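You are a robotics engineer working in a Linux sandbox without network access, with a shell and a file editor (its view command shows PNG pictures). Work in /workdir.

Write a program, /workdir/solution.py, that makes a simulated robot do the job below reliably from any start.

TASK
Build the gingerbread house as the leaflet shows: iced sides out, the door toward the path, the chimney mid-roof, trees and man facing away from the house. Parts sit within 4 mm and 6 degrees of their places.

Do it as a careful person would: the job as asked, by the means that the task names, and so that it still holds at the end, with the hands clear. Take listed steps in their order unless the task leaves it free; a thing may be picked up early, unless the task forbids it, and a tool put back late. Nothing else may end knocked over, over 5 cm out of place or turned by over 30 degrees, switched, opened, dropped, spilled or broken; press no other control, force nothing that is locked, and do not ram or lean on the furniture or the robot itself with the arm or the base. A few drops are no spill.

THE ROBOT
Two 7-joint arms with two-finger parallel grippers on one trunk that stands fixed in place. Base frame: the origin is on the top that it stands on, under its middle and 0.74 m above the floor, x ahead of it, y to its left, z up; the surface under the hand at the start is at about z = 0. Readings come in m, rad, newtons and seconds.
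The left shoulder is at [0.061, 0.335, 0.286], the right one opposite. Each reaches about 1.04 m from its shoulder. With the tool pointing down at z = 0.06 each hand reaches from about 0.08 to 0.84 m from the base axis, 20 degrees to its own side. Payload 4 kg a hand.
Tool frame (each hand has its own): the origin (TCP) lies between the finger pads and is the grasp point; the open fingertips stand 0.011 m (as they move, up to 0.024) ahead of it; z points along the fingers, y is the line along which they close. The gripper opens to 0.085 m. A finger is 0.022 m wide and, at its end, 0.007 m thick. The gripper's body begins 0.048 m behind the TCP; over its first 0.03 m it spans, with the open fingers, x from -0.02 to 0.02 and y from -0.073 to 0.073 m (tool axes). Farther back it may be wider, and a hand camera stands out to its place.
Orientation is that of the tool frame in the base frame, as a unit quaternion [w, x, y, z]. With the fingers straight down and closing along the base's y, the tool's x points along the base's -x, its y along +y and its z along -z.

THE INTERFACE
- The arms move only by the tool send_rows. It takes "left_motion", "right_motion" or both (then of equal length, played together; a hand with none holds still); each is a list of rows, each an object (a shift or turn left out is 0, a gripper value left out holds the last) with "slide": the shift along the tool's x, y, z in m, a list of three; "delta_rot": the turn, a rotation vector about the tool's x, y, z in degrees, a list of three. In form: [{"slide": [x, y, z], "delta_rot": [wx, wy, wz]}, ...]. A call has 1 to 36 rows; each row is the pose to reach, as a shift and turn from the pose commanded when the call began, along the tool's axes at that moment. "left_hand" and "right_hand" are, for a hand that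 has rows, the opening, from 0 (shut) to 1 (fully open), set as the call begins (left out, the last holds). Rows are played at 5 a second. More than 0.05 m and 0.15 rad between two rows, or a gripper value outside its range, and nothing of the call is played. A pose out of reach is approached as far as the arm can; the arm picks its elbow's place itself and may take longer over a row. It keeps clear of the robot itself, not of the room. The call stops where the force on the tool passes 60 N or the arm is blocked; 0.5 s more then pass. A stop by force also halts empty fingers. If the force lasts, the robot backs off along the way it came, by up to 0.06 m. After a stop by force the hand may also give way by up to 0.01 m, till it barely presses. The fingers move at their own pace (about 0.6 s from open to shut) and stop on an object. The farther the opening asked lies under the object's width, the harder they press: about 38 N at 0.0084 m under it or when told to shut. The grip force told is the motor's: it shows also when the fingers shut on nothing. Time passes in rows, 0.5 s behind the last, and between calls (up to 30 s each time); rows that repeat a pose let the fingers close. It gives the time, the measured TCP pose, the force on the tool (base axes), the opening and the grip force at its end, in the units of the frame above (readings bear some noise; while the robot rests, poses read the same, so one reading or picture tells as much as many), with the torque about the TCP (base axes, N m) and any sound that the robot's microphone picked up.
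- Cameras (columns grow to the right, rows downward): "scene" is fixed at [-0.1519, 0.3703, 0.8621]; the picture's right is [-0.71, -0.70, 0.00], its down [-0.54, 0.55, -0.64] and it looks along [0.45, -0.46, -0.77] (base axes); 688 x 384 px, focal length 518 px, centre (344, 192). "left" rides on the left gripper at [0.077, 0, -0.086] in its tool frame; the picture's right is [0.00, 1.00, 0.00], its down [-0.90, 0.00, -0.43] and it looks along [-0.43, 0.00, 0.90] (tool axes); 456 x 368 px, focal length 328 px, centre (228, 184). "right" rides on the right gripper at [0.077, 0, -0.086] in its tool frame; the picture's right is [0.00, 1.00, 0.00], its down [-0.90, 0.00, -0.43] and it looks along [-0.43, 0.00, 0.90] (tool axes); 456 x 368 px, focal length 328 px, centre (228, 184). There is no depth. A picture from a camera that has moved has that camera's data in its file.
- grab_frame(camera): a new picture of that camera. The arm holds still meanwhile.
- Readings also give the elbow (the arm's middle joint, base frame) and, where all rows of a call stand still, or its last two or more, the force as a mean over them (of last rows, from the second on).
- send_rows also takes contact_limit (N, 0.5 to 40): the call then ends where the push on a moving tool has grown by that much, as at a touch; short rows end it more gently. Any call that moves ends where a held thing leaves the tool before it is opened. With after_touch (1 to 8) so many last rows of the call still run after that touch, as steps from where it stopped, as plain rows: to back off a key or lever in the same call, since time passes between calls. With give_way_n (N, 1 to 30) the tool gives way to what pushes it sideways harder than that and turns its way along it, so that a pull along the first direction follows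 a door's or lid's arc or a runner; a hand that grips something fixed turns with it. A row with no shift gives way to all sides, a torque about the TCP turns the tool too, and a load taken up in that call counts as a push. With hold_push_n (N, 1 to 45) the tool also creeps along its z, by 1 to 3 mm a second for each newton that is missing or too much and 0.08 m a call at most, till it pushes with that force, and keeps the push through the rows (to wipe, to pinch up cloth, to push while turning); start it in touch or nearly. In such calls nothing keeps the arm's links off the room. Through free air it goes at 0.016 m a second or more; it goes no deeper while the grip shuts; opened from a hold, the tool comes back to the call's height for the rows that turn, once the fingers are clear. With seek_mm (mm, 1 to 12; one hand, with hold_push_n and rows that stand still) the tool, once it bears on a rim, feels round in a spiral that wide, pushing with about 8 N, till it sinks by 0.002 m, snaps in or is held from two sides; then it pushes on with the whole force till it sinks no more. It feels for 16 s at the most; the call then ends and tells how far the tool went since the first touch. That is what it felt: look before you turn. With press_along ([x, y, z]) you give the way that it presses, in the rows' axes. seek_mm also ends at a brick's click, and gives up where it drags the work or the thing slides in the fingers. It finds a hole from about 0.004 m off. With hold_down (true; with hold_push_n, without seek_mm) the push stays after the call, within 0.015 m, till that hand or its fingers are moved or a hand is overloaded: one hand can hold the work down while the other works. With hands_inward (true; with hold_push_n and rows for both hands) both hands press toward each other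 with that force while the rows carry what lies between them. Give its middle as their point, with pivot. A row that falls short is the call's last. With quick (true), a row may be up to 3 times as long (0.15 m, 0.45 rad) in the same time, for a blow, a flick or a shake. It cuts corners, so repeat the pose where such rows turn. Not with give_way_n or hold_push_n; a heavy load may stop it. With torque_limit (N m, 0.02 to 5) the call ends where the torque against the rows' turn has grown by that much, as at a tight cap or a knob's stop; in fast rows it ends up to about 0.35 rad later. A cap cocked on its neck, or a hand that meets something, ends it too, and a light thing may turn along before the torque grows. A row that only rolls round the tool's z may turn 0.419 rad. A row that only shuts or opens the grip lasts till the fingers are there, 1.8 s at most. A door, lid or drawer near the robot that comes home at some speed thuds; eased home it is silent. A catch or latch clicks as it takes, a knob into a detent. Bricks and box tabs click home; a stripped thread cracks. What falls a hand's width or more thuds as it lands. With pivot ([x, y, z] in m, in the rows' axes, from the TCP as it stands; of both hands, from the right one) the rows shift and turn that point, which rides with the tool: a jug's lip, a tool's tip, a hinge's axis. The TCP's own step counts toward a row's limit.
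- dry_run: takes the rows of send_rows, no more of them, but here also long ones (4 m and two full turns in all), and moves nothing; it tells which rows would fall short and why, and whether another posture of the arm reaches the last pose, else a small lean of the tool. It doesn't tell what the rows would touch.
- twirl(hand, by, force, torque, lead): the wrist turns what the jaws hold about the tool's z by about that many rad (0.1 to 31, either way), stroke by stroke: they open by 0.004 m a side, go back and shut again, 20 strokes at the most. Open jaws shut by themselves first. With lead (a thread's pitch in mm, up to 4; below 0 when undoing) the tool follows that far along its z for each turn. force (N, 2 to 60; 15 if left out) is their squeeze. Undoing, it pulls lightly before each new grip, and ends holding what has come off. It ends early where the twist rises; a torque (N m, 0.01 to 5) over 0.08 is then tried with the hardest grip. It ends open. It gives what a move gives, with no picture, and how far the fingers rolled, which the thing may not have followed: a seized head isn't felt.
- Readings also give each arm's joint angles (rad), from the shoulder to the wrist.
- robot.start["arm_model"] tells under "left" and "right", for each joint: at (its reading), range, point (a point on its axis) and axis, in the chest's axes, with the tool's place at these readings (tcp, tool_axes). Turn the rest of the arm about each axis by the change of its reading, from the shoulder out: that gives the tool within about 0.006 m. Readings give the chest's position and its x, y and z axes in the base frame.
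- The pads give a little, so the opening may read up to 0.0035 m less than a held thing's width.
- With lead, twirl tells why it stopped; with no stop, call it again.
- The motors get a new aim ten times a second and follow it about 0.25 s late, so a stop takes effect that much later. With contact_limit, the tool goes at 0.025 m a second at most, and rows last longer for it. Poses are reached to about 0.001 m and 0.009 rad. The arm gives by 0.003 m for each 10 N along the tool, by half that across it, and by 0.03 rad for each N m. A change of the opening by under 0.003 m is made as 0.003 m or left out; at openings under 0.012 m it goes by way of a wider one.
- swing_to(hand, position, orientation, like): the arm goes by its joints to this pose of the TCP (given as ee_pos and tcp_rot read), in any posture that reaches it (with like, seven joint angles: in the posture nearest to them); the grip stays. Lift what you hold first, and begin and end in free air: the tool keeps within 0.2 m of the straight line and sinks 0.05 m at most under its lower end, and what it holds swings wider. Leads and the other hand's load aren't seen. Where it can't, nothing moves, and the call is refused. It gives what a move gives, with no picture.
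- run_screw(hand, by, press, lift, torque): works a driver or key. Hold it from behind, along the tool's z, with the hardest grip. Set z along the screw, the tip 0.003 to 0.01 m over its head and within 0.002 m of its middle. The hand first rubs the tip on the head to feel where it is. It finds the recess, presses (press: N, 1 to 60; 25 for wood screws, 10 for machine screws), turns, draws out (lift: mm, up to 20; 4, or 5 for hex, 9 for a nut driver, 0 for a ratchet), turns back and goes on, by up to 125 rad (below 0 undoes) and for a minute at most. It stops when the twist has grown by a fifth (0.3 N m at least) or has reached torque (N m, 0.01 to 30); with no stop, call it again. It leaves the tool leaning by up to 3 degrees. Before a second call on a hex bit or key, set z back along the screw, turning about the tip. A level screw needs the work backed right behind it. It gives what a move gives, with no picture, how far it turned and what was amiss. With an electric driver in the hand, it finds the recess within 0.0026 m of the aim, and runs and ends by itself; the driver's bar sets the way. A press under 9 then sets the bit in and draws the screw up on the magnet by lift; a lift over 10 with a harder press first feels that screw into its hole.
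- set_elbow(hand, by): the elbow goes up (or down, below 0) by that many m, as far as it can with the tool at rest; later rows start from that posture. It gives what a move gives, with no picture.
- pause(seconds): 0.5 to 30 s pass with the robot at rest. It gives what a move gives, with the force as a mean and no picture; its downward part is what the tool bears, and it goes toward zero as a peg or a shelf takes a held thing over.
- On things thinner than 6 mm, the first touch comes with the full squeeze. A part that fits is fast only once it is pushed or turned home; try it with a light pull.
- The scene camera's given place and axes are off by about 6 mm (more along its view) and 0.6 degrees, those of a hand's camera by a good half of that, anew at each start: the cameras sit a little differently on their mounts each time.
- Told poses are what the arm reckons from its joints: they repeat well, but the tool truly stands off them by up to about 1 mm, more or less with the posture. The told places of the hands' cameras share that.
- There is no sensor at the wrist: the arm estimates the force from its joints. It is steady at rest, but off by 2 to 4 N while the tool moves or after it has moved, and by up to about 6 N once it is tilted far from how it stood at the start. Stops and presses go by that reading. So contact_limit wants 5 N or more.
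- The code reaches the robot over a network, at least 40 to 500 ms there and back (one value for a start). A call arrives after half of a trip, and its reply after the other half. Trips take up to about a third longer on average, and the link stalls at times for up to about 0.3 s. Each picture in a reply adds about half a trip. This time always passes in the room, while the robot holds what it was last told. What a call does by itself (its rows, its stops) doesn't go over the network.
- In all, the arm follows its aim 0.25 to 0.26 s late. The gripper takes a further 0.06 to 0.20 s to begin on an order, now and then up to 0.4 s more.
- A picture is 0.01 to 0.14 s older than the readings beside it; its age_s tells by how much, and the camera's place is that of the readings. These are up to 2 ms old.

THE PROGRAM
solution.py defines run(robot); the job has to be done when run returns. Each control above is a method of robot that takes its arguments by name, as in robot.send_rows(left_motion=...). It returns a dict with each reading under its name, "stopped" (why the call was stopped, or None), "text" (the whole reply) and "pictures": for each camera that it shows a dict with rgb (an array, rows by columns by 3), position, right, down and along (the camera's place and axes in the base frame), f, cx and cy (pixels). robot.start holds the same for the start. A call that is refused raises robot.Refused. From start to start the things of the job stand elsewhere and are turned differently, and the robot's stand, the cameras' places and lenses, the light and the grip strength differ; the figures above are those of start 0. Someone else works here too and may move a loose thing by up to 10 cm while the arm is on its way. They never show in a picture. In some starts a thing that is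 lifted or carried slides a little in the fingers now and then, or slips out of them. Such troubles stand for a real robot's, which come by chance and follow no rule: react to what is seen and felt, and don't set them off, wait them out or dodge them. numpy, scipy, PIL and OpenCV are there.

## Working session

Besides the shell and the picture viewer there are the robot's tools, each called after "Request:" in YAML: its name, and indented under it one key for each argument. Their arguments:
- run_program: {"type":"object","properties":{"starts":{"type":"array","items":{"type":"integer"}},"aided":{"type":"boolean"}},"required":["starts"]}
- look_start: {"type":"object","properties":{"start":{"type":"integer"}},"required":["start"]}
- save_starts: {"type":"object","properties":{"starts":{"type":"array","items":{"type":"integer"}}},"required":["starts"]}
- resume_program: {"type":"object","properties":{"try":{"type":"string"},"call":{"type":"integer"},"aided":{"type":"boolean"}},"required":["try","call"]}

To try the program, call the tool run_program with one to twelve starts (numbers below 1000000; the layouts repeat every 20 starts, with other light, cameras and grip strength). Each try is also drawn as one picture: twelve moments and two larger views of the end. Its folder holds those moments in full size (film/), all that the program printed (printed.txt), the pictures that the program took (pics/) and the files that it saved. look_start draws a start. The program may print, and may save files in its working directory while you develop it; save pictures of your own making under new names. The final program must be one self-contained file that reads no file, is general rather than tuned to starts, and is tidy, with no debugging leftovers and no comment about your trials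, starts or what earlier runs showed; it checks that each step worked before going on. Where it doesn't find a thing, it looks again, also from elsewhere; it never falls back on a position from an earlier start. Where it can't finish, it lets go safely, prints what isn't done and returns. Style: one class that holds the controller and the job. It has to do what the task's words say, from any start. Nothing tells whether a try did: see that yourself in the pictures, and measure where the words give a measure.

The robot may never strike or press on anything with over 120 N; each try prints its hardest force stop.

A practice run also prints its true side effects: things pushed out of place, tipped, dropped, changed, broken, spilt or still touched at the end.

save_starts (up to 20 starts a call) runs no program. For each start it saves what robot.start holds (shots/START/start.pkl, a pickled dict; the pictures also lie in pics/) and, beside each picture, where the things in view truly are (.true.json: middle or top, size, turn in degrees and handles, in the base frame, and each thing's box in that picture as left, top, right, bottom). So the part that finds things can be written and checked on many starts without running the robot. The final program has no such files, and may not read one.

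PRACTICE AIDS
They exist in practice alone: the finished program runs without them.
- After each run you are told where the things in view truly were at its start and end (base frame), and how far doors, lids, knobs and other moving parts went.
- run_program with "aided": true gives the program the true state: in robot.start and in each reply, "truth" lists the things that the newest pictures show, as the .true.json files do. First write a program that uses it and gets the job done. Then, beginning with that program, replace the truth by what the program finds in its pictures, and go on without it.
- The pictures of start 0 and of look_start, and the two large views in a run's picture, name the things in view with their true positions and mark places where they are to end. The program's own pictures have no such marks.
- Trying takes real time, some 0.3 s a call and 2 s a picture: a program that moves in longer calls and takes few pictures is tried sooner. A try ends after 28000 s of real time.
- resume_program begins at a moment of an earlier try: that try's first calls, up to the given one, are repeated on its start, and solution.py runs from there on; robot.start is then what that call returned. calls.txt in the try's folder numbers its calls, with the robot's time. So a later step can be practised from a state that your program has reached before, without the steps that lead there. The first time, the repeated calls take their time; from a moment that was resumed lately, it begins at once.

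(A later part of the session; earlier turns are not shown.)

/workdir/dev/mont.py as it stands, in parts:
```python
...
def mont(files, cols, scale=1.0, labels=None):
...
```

View /workdir/view/a.png

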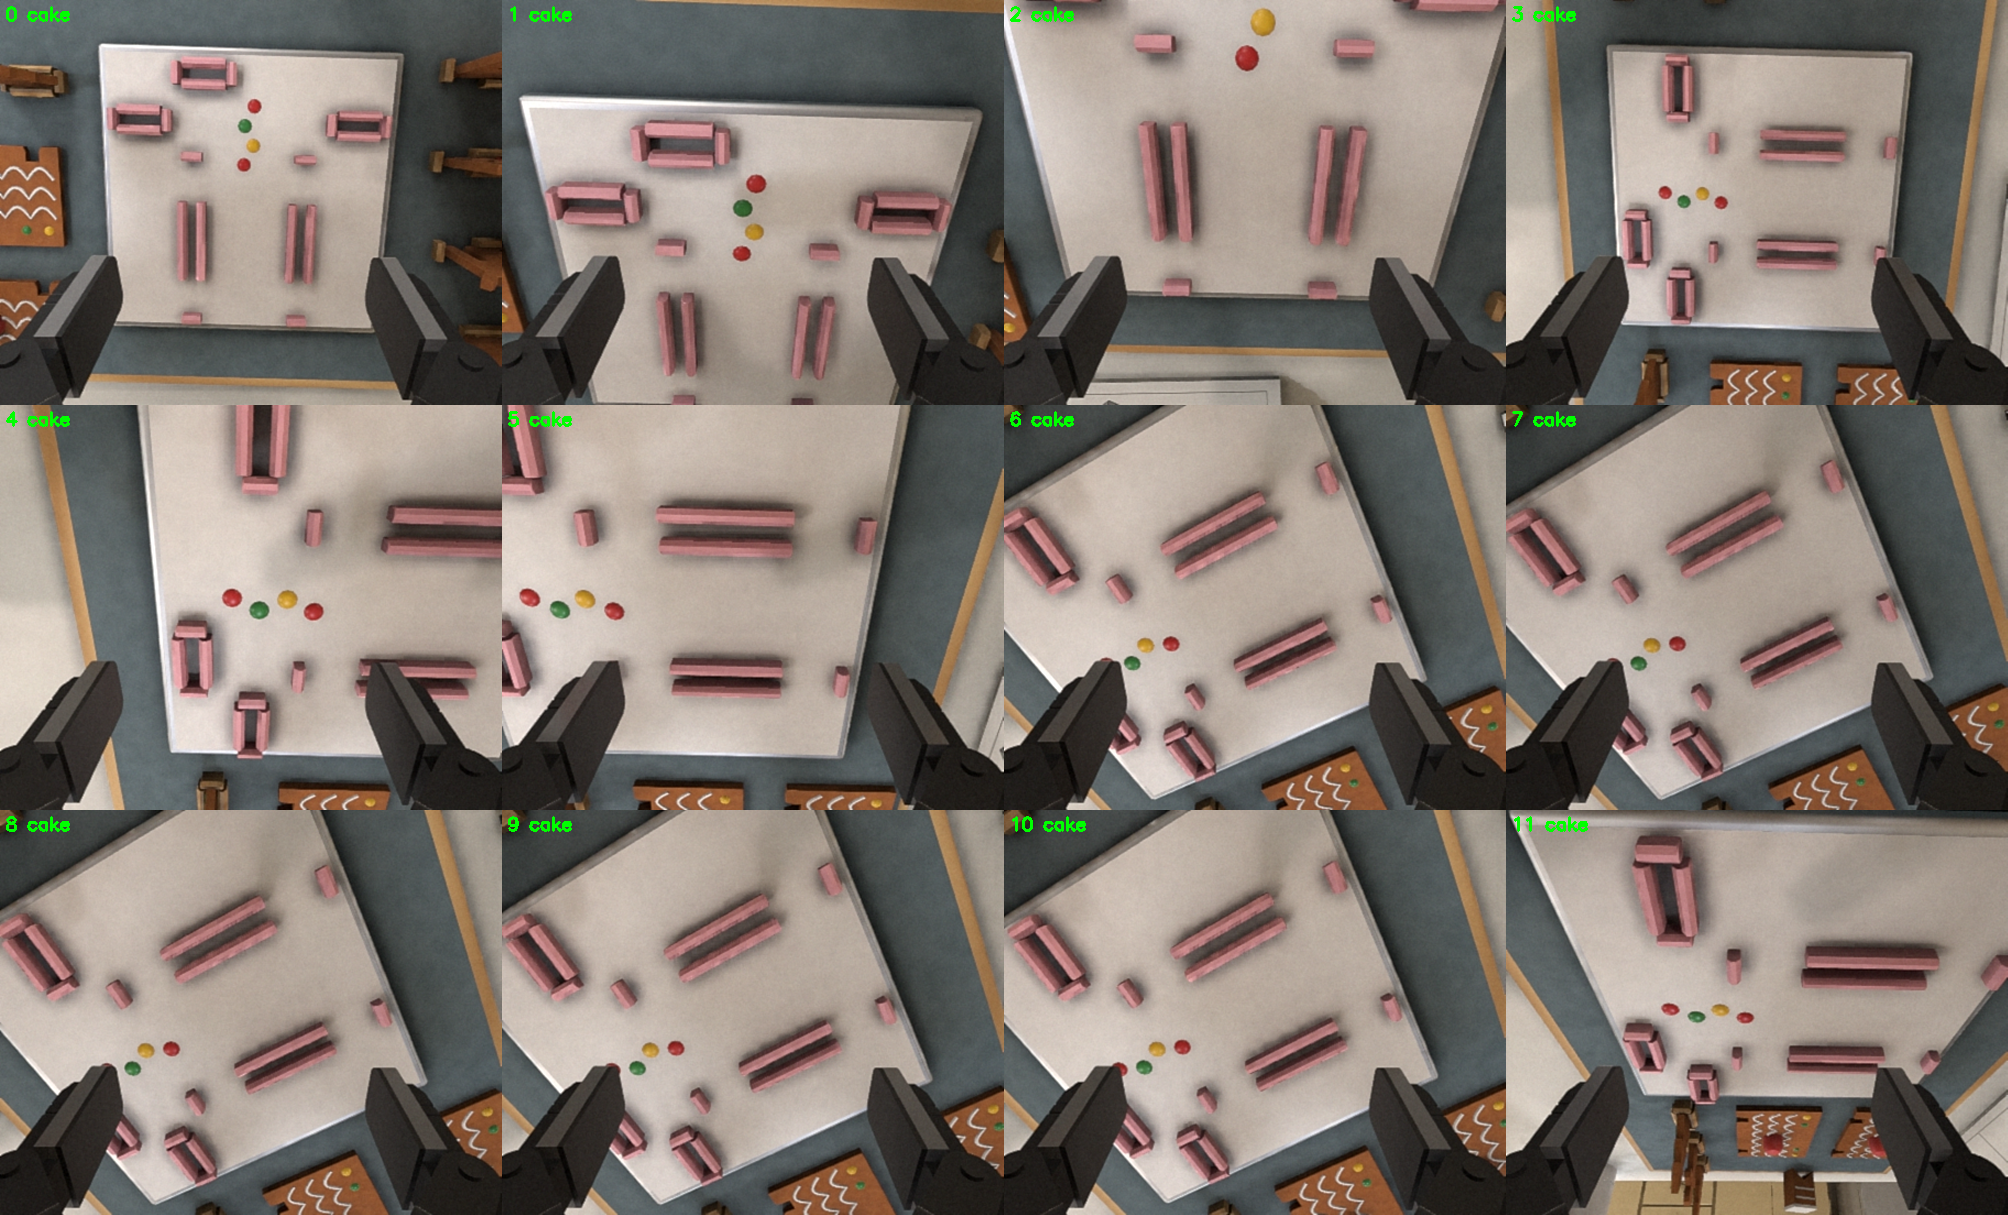

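View /workdir/view/b.png

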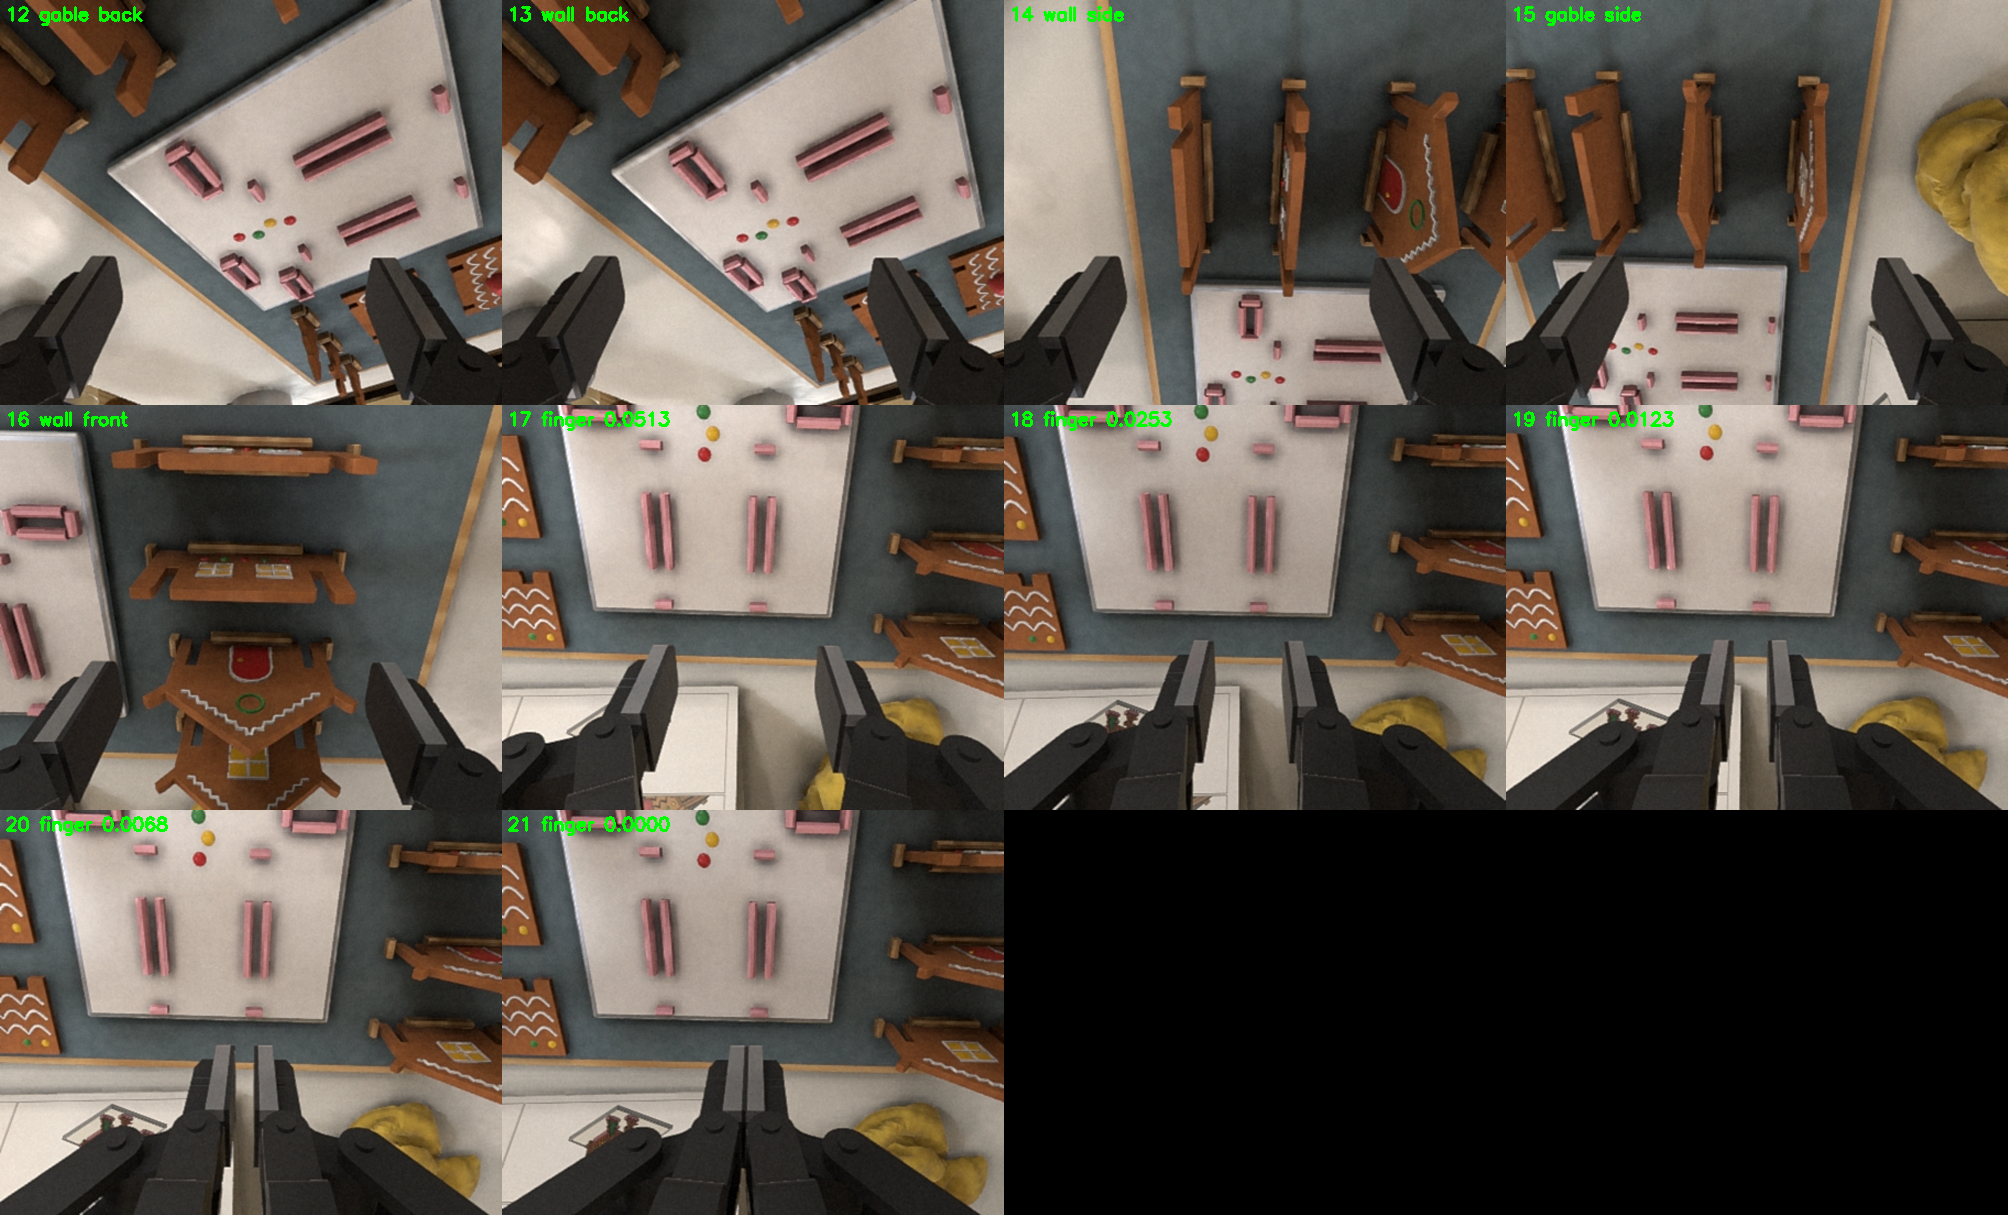

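View /workdir/view/c.png

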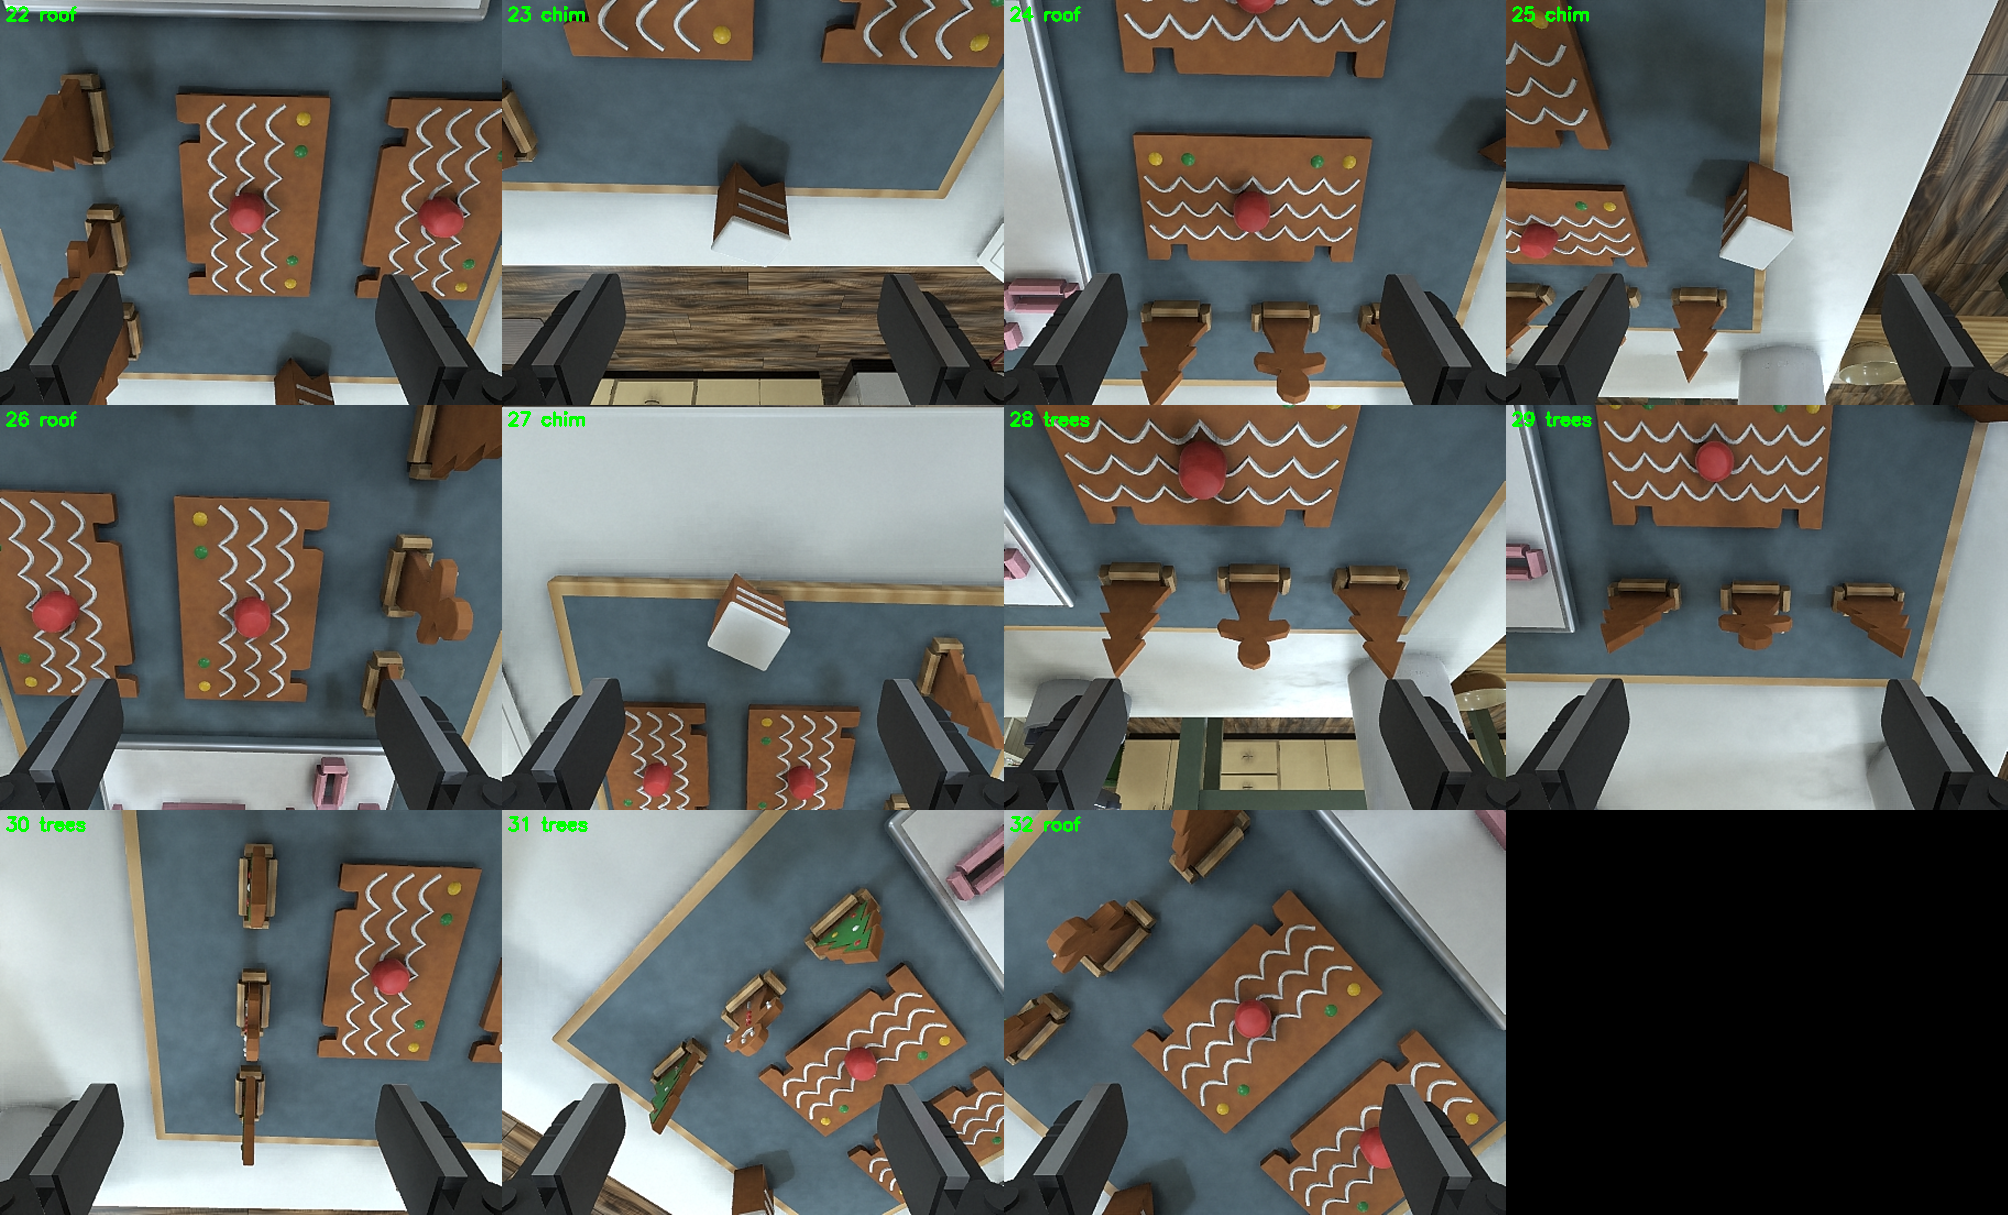

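```bash
cd /workdir && cat > dev/calib0.py <<'E'
import pickle,cv2,numpy as np
from scipy.optimize import least_squares
from scipy.spatial.transform import Rotation as Rot
S=pickle.load(open('runs/003_start0/shots.pkl','rb'))[8:]+pickle.load(open('runs/004_start0/shots.pkl','rb'))
def cam(s,d=np.zeros(6)):
    p=s['pic']; R=np.array([p['right'],p['down'],p['along']]).T; R=Rot.from_matrix(R).as_matrix()
    return np.array(p['position'])+R@d[:3], R@Rot.from_rotvec(d[3:6]).as_matrix(), p['f']
def proj(c,P):
    q=(np.atleast_2d(P)-c[0])@c[1]; return q[:,:2]/q[:,2:]*c[2]+[227.5,183.5]
def back(c,uv,z):
    d=c[1]@np.r_[(np.array(uv)-[227.5,183.5])/c[2],1]; return c[0]+d*(z-c[0][2])/d[2]
def blobs(rgb):
    h=cv2.cvtColor(cv2.GaussianBlur(rgb,(0,0),0.7),cv2.COLOR_RGB2HSV).astype(int); H,Sa,V=h[...,0],h[...,1],h[...,2]
    out=[]
    for n,m in dict(r=((H<5)|(H>172))&(Sa>140)&(V>60),g=(H>45)&(H<80)&(Sa>70)&(V>40),y=(H>19)&(H<32)&(Sa>130)&(V>80)).items():
        k,l,st,ce=cv2.connectedComponentsWithStats(m.astype(np.uint8))
        for i in range(1,k):
            x,y,w,hh,a=st[i]
            if 25<a<700 and a>0.6*w*hh and x>1 and y>1 and x+w<455 and 0.55<w/hh<1.8: out.append((n,ce[i],a))
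    return out
if __name__=='__main__':
  for s in S[:1]+S[5:6]+S[28:29]:
    c=cam(s); print(s['cam'],s['tag'],np.round(s['pose'][1].T@(c[0]-s['pose'][0]),4),np.round(s['pose'][1].T@c[1],4).tolist())
    for n,uv,a in blobs(s['pic']['rgb']): print(n,uv.round(1),a,back(c,uv,0.022).round(4))
E
python3 dev/calib0.py
```

```text
left cake [ 0.0756  0.0011 -0.0867] [[-0.0014, -0.9036, -0.4283], [1.0, -0.0006, -0.002], [0.0016, -0.4283, 0.9036]]
r [232.4 107.8] 54 [0.2464 0.0236 0.022 ]
r [223.8 152.8] 63 [0.2846 0.0163 0.022 ]
g [224.7 122.7] 63 [0.2591 0.0171 0.022 ]
y [231.  137.6] 50 [0.2718 0.0224 0.022 ]
right roofs [ 0.0768  0.0006 -0.0871] [[-0.0009, -0.9028, -0.43], [1.0, -0.001, 0.0], [-0.0005, -0.43, 0.9028]]
r [259.3 164.2] 344 [ 0.3118 -0.169   0.022 ]
r [256.8 274.6] 358 [ 0.4126 -0.1717  0.022 ]
g [223.3 191.8] 27 [ 0.3369 -0.202   0.022 ]
g [293.  193.5] 26 [ 0.3387 -0.1384  0.022 ]
g [220.7 300.7] 28 [ 0.4363 -0.2048  0.022 ]
g [290.5 302.2] 28 [ 0.438 -0.141  0.022]
y [205.6 191.2] 46 [ 0.3363 -0.2182  0.022 ]
y [310.1 193.9] 41 [ 0.3391 -0.1227  0.022 ]
y [203.1 300.4] 44 [ 0.4359 -0.2208  0.022 ]
y [307.9 302.8] 42 [ 0.4386 -0.1251  0.022 ]
right roof [ 0.078   0.0002 -0.0869] [[-0.0005, -0.9021, -0.4314], [1.0, -0.0007, 0.0003], [-0.0006, -0.4314, 0.9021]]
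g [273.1 137.4] 90 [ 0.3344 -0.1403  0.022 ]
g [265.1 236.6] 57 [ 0.3327 -0.2045  0.022 ]
g [425.8 239.7] 62 [ 0.4331 -0.2073  0.022 ]
y [275.6 107.9] 130 [ 0.3348 -0.1244  0.022 ]
y [263.6 257.6] 71 [ 0.3324 -0.2206  0.022 ]
y [418.9 260.5] 68 [ 0.4327 -0.2234  0.022 ]
```

```bash
cd /workdir && cat > dev/calib1.py <<'E'
from dev.calib0 import *
init={'left':[('r',.2464,.0236),('r',.2846,.0163),('g',.2591,.0171),('y',.2718,.0224)],
'right':[('g',.3369,-.202),('g',.3387,-.1384),('g',.4363,-.2048),('g',.438,-.141),('y',.3363,-.2182),('y',.3391,-.1227),('y',.4359,-.2208),('y',.4386,-.1251)]}
res={}
for h in init:
    P0=np.array([[x,y,0.022] for _,x,y in init[h]]); obs=[]
    for k,s in enumerate(S):
        if s['cam']!=h: continue
        c=cam(s)
        for n,uv,a in blobs(s['pic']['rgb']):
            p=back(c,uv,0.021); d=[np.linalg.norm(p[:2]-P0[i,:2]) if init[h][i][0]==n else 9 for i in range(len(P0))]
            if min(d)<0.011: obs.append((k,int(np.argmin(d)),uv))
    def f(x):
        P=x[6:].reshape(-1,3)
        return np.concatenate([proj(cam(S[k],x[:6]),P[i])[0]-uv for k,i,uv in obs])
    r=least_squares(f,np.r_[np.zeros(6),P0.ravel()],loss='soft_l1',f_scale=0.5,x_scale=0.01)
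    print(h,len(obs),r.x[:3]*1000,np.degrees(r.x[3:6]),np.sqrt(np.mean(r.fun**2)),np.median(abs(r.fun)))
    print(r.x[6:].reshape(-1,3).round(4))
    e=r.fun.reshape(-1,2)
    for k in sorted({o[0] for o in obs}):
        m=np.array([o[0]==k for o in obs]); print(k,S[k]['tag'],m.sum(),e[m].mean(0).round(2),e[m].std(0).round(2),end=' | ')
    res[h]=r.x[:6]
pickle.dump(res,open('dev/cal0.pkl','wb'))
E
python3 -m dev.calib1
```

```text
left 65 [ 2.77369204  2.26404267 -4.13540889] [-0.02526853 -0.27771373 -0.37136977] 0.35263065354202766 0.20621909309141984
[[0.2478 0.0244 0.0234]
 [0.2866 0.0173 0.0234]
 [0.2606 0.018  0.0236]
 [0.2735 0.0235 0.0238]]
0 cake 4 [-0.16 -0.34] [0.08 0.1 ] | 1 racks 3 [-0.03  0.34] [0.07 0.2 ] | 6 cake 4 [-0.35 -0.12] [0.04 0.18] | 7 cake 4 [-0.04  0.02] [0.17 0.07] | 8 cake 2 [-0.38  0.29] [0.05 0.  ] | 9 cake 4 [ 0.5 -0.1] [0.07 0.06] | 10 cake 4 [ 0.7  -0.14] [0.05 0.06] | 11 cake 4 [-0.07  0.26] [0.2  0.13] | 12 cake 3 [0.02 0.11] [0.12 0.13] | 13 cake 3 [ 0.27 -0.07] [0.24 0.08] | 14 cake 3 [ 0.16 -0.17] [0.06 0.07] | 15 cake 3 [0.08 0.25] [0.04 0.07] | 16 cake 4 [-0.8  -0.05] [0.78 0.2 ] | 17 cake 4 [-0.31 -0.4 ] [0.19 0.11] | 18 gable back 3 [-0.31  0.37] [0.09 0.09] | 19 wall back 3 [-0.36  0.41] [0.13 0.13] | 23 finger 0.0513 2 [ 0.34 -0.2 ] [0.02 0.04] | 24 finger 0.0253 2 [ 0.18 -0.1 ] [0.04 0.03] | 25 finger 0.0123 2 [0.28 0.11] [0.1  0.15] | 26 finger 0.0068 2 [0.28 0.06] [0.11 0.07] | 27 finger 0.0000 2 [ 0.19 -0.2 ] [0.03 0.06] | right 47 [ 0.77944026 -3.28615591  1.2720328 ] [ 0.05581124 -0.12809497 -0.19844952] 0.24585319934694977 0.14688819387269625
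[[ 0.3334 -0.2019  0.0192]
 [ 0.3349 -0.1378  0.0192]
 [ 0.4333 -0.2042  0.0196]
 [ 0.4348 -0.1402  0.0197]
 [ 0.333  -0.218   0.0192]
 [ 0.3352 -0.1218  0.0193]
 [ 0.433  -0.2205  0.019 ]
 [ 0.4351 -0.1243  0.0199]]
5 roofs 8 [0.14 0.08] [0.14 0.11] | 28 roof 6 [0.22 0.09] [0.15 0.09] | 29 chim 2 [ 0.39 -0.2 ] [0.01 0.02] | 30 roof 4 [0.06 0.19] [0.15 0.07] | 31 chim 3 [0.07 0.03] [0.18 0.14] | 32 roof 6 [-0.38  0.04] [0.15 0.06] | 33 chim 3 [ 0.65 -0.08] [0.24 0.02] | 36 trees 4 [-0.11 -0.12] [0.06 0.03] | 37 trees 5 [-0.15  0.11] [0.11 0.05] | 38 roof 6 [-0.26 -0.28] [0.07 0.12] | 
```

```bash
cd /workdir && cat > dev/rect.py <<'E'
from dev.calib0 import *
from dev.mont import mont
CAL=pickle.load(open('dev/cal0.pkl','rb'))
def C(k): return cam(S[k],CAL[S[k]['cam']])
def Rz(d): return Rot.from_euler('z',d,degrees=True).as_matrix()
def rect(k,O,U,V,ur,vr,sc=8,grid=10,c=None,rgb=None):
    c=c or C(k); rgb=S[k]['pic']['rgb'] if rgb is None else rgb
    us=np.arange(ur[0]*sc,ur[1]*sc)/sc; vs=np.arange(vr[1]*sc,vr[0]*sc,-1)/sc
    uu,vv=np.meshgrid(us,vs); P=np.array(O)+(uu[...,None]*U+vv[...,None]*V)/1000
    uv=proj(c,P.reshape(-1,3)).reshape(uu.shape+(2,)).astype(np.float32)
    im=cv2.remap(rgb[...,::-1].copy(),uv[...,0],uv[...,1],cv2.INTER_CUBIC)
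    im=(255*(im/255.)**0.75).astype(np.uint8)
    o=im.copy()
    for u in range(int(np.ceil(ur[0]/grid))*grid,ur[1],grid):
        x=int((u-ur[0])*sc); cv2.line(o,(x,0),(x,9999),(255,255,0),1); cv2.putText(im,str(u),(x-8,12),0,0.4,(0,255,255),1)
    for v in range(int(np.ceil(vr[0]/grid))*grid,vr[1],grid):
        y=int((vr[1]-v)*sc); cv2.line(o,(0,y),(9999,y),(255,255,0),1); cv2.putText(im,str(v),(0,y+4),0,0.4,(0,255,255),1)
    return cv2.addWeighted(im,0.7,o,0.3,0)
E
python3 - <<'E'
from dev.rect import *
R=Rz(-91.3)
a=rect(6,[0.309,0.02,0.022],R[:,0],R[:,1],(-110,110),(-110,110),sc=4.6)
b=rect(9,[0.309,0.02,0.031],R[:,0],R[:,1],(-110,110),(-110,110),sc=4.6)
cv2.imwrite('view/a.png',mont([a,b],2))
def z(k,x0,y0,x1,y1,s=6): return cv2.resize((255*(S[k]['pic']['rgb'][y0:y1,x0:x1,::-1]/255.)**0.8).astype(np.uint8),None,fx=s,fy=s,interpolation=cv2.INTER_CUBIC)
cv2.imwrite('view/b.png',mont([z(7,20,90,220,210,5),z(17,90,10,290,130,5),z(17,256,100,456,220,5),z(10,150,0,350,120,5)],2))
E
```

```text
(no output)
```

View /workdir/view/a.png

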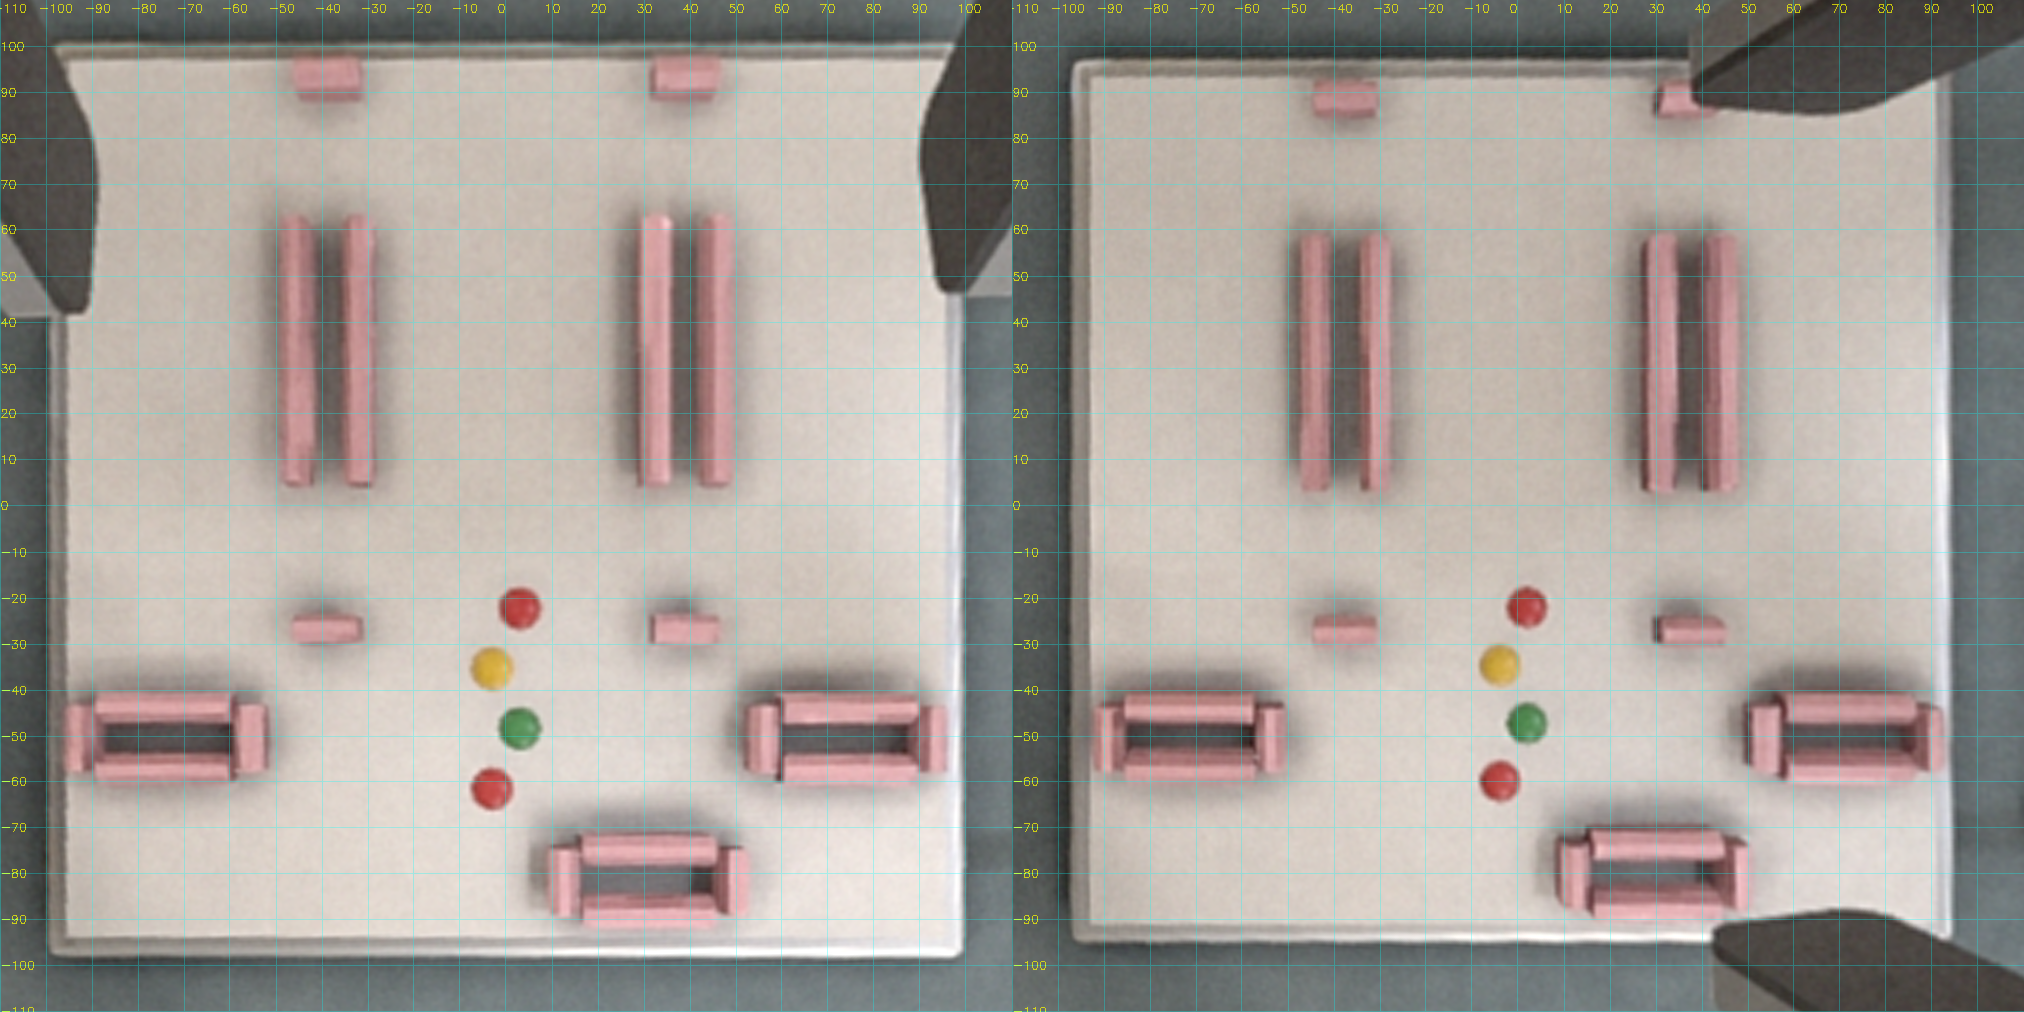

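View /workdir/view/b.png

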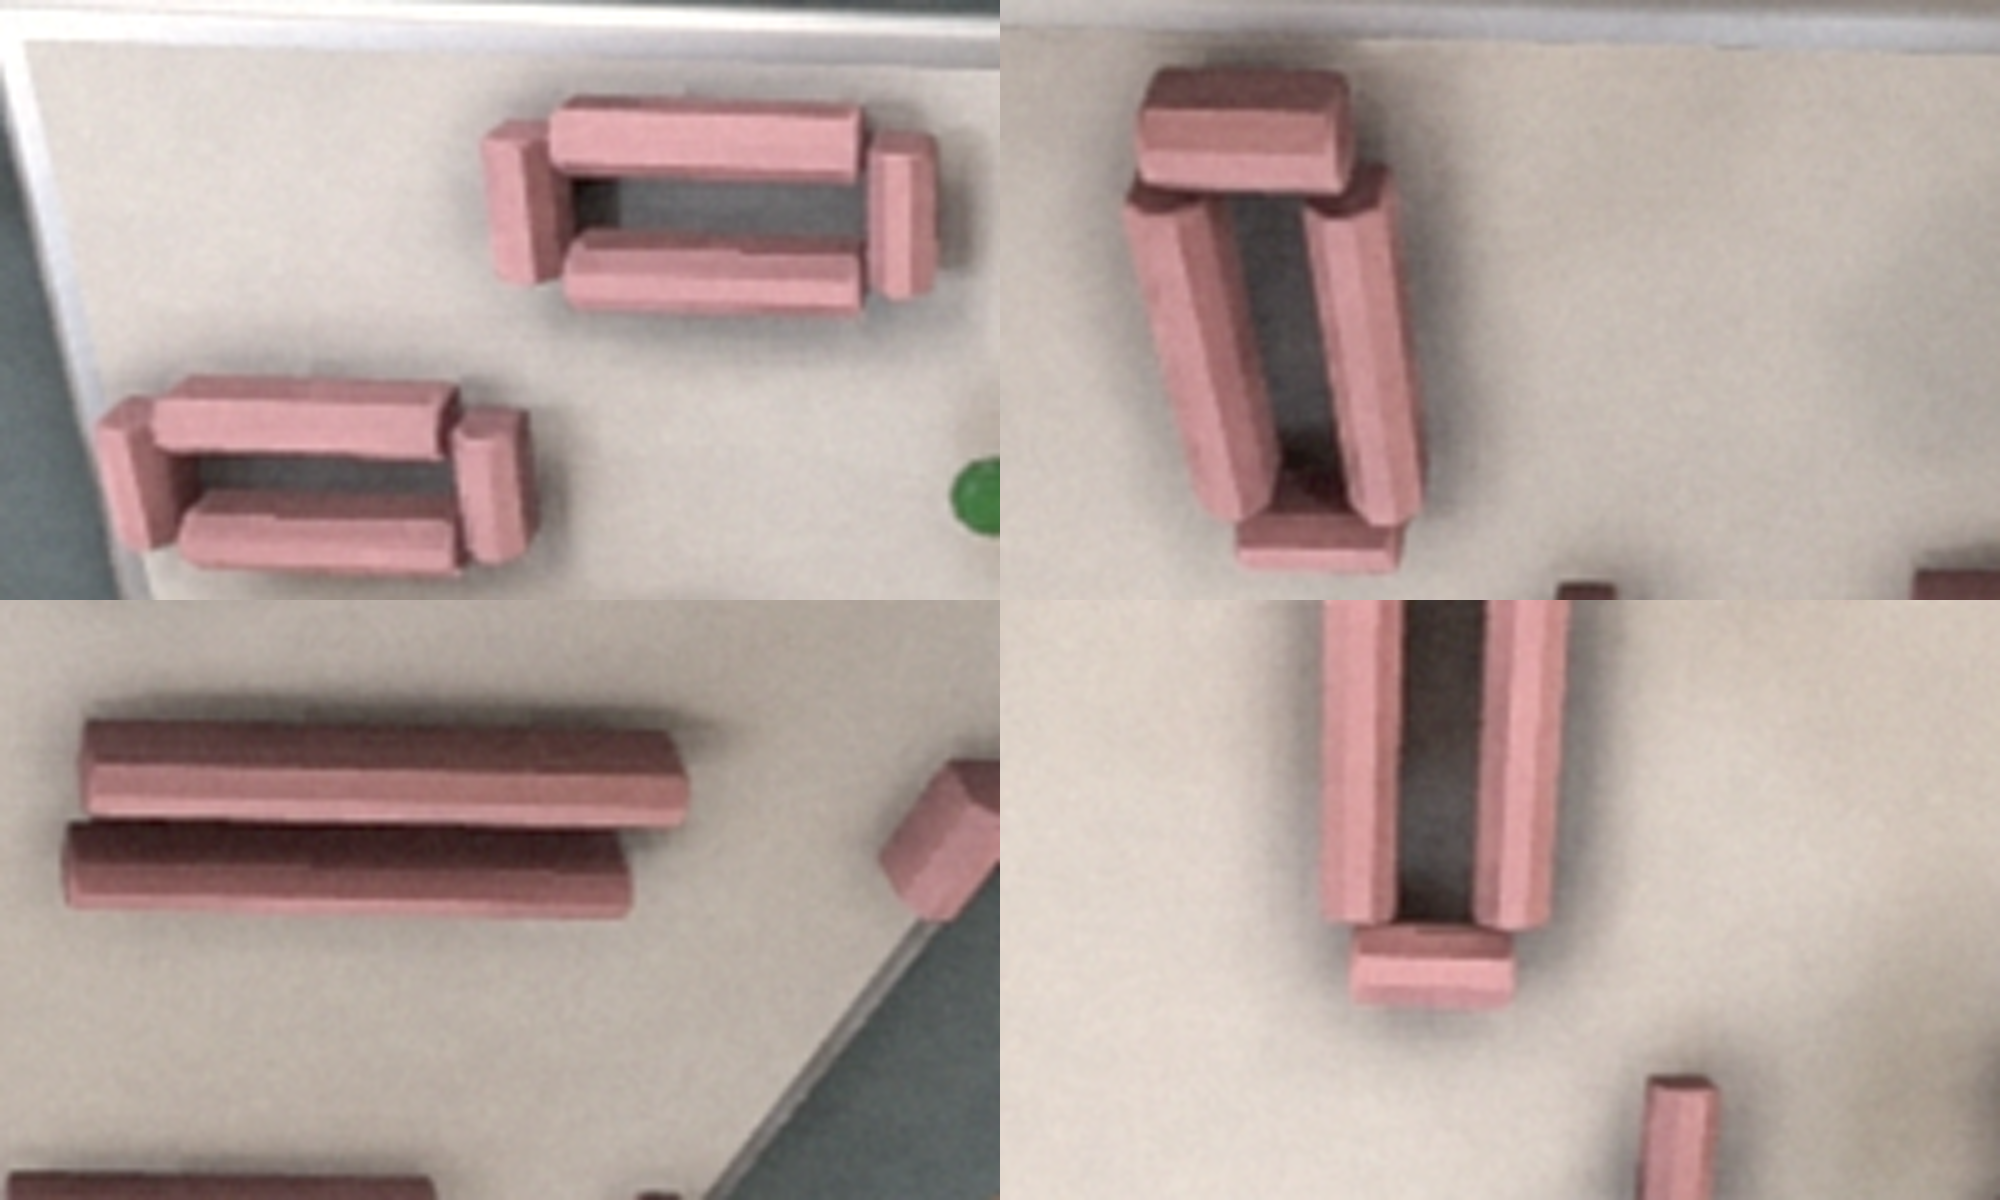

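```bash
cd /workdir && python3 - <<'E'
from dev.rect import *
R=Rz(-91.3); Z=np.array([0,0,1.])
a=rect(2,np.array([0.224,0.212,0.012])-R[:,1]*0.003,R[:,0],Z,(-64,64),(-5,70),sc=8)
b=rect(3,np.array([0.349,0.214,0.012])-R[:,1]*0.003,R[:,0],Z,(-64,64),(-5,105),sc=8)
c=rect(4,np.array([0.419,0.212,0.012])-R[:,1]*0.003,R[:,0],Z,(-64,64),(-5,105),sc=8)
d=rect(30,np.array([0.309,-0.170,0.018]),R[:,0],R[:,1],(-64,64),(-42,42),sc=8)
cv2.imwrite('view/a.png',mont([a,d,b,c],2))
a=rect(34,np.array([0.231,-0.124,0.012])+R[:,1]*0.003,R[:,0],Z,(-25,25),(-5,70),sc=10,grid=5)
b=rect(34,np.array([0.230,-0.191,0.012])+R[:,1]*0.003,R[:,0],Z,(-25,25),(-5,70),sc=10,grid=5)
R2=Rz(-28)
c=rect(29,np.array([0.343,-0.302,0.012])+R2[:,1]*0.012,R2[:,0],Z,(-25,25),(-5,50),sc=10,grid=5)
d=rect(33,np.array([0.343,-0.302,0.054]),R2[:,0],R2[:,1],(-25,25),(-25,25),sc=10,grid=5)
def z(k,x0,y0,x1,y1,s=6): return cv2.resize((255*(S[k]['pic']['rgb'][y0:y1,x0:x1,::-1]/255.)**0.8).astype(np.uint8),None,fx=s,fy=s,interpolation=cv2.INTER_CUBIC)
cv2.imwrite('view/b.png',mont([a,b,c,d,z(34,130,10,230,110,5),z(30,175,140,275,240,5),z(29,175,140,275,250,5),z(31,180,140,280,250,5)],4))
E
```

```text
(no output)
```

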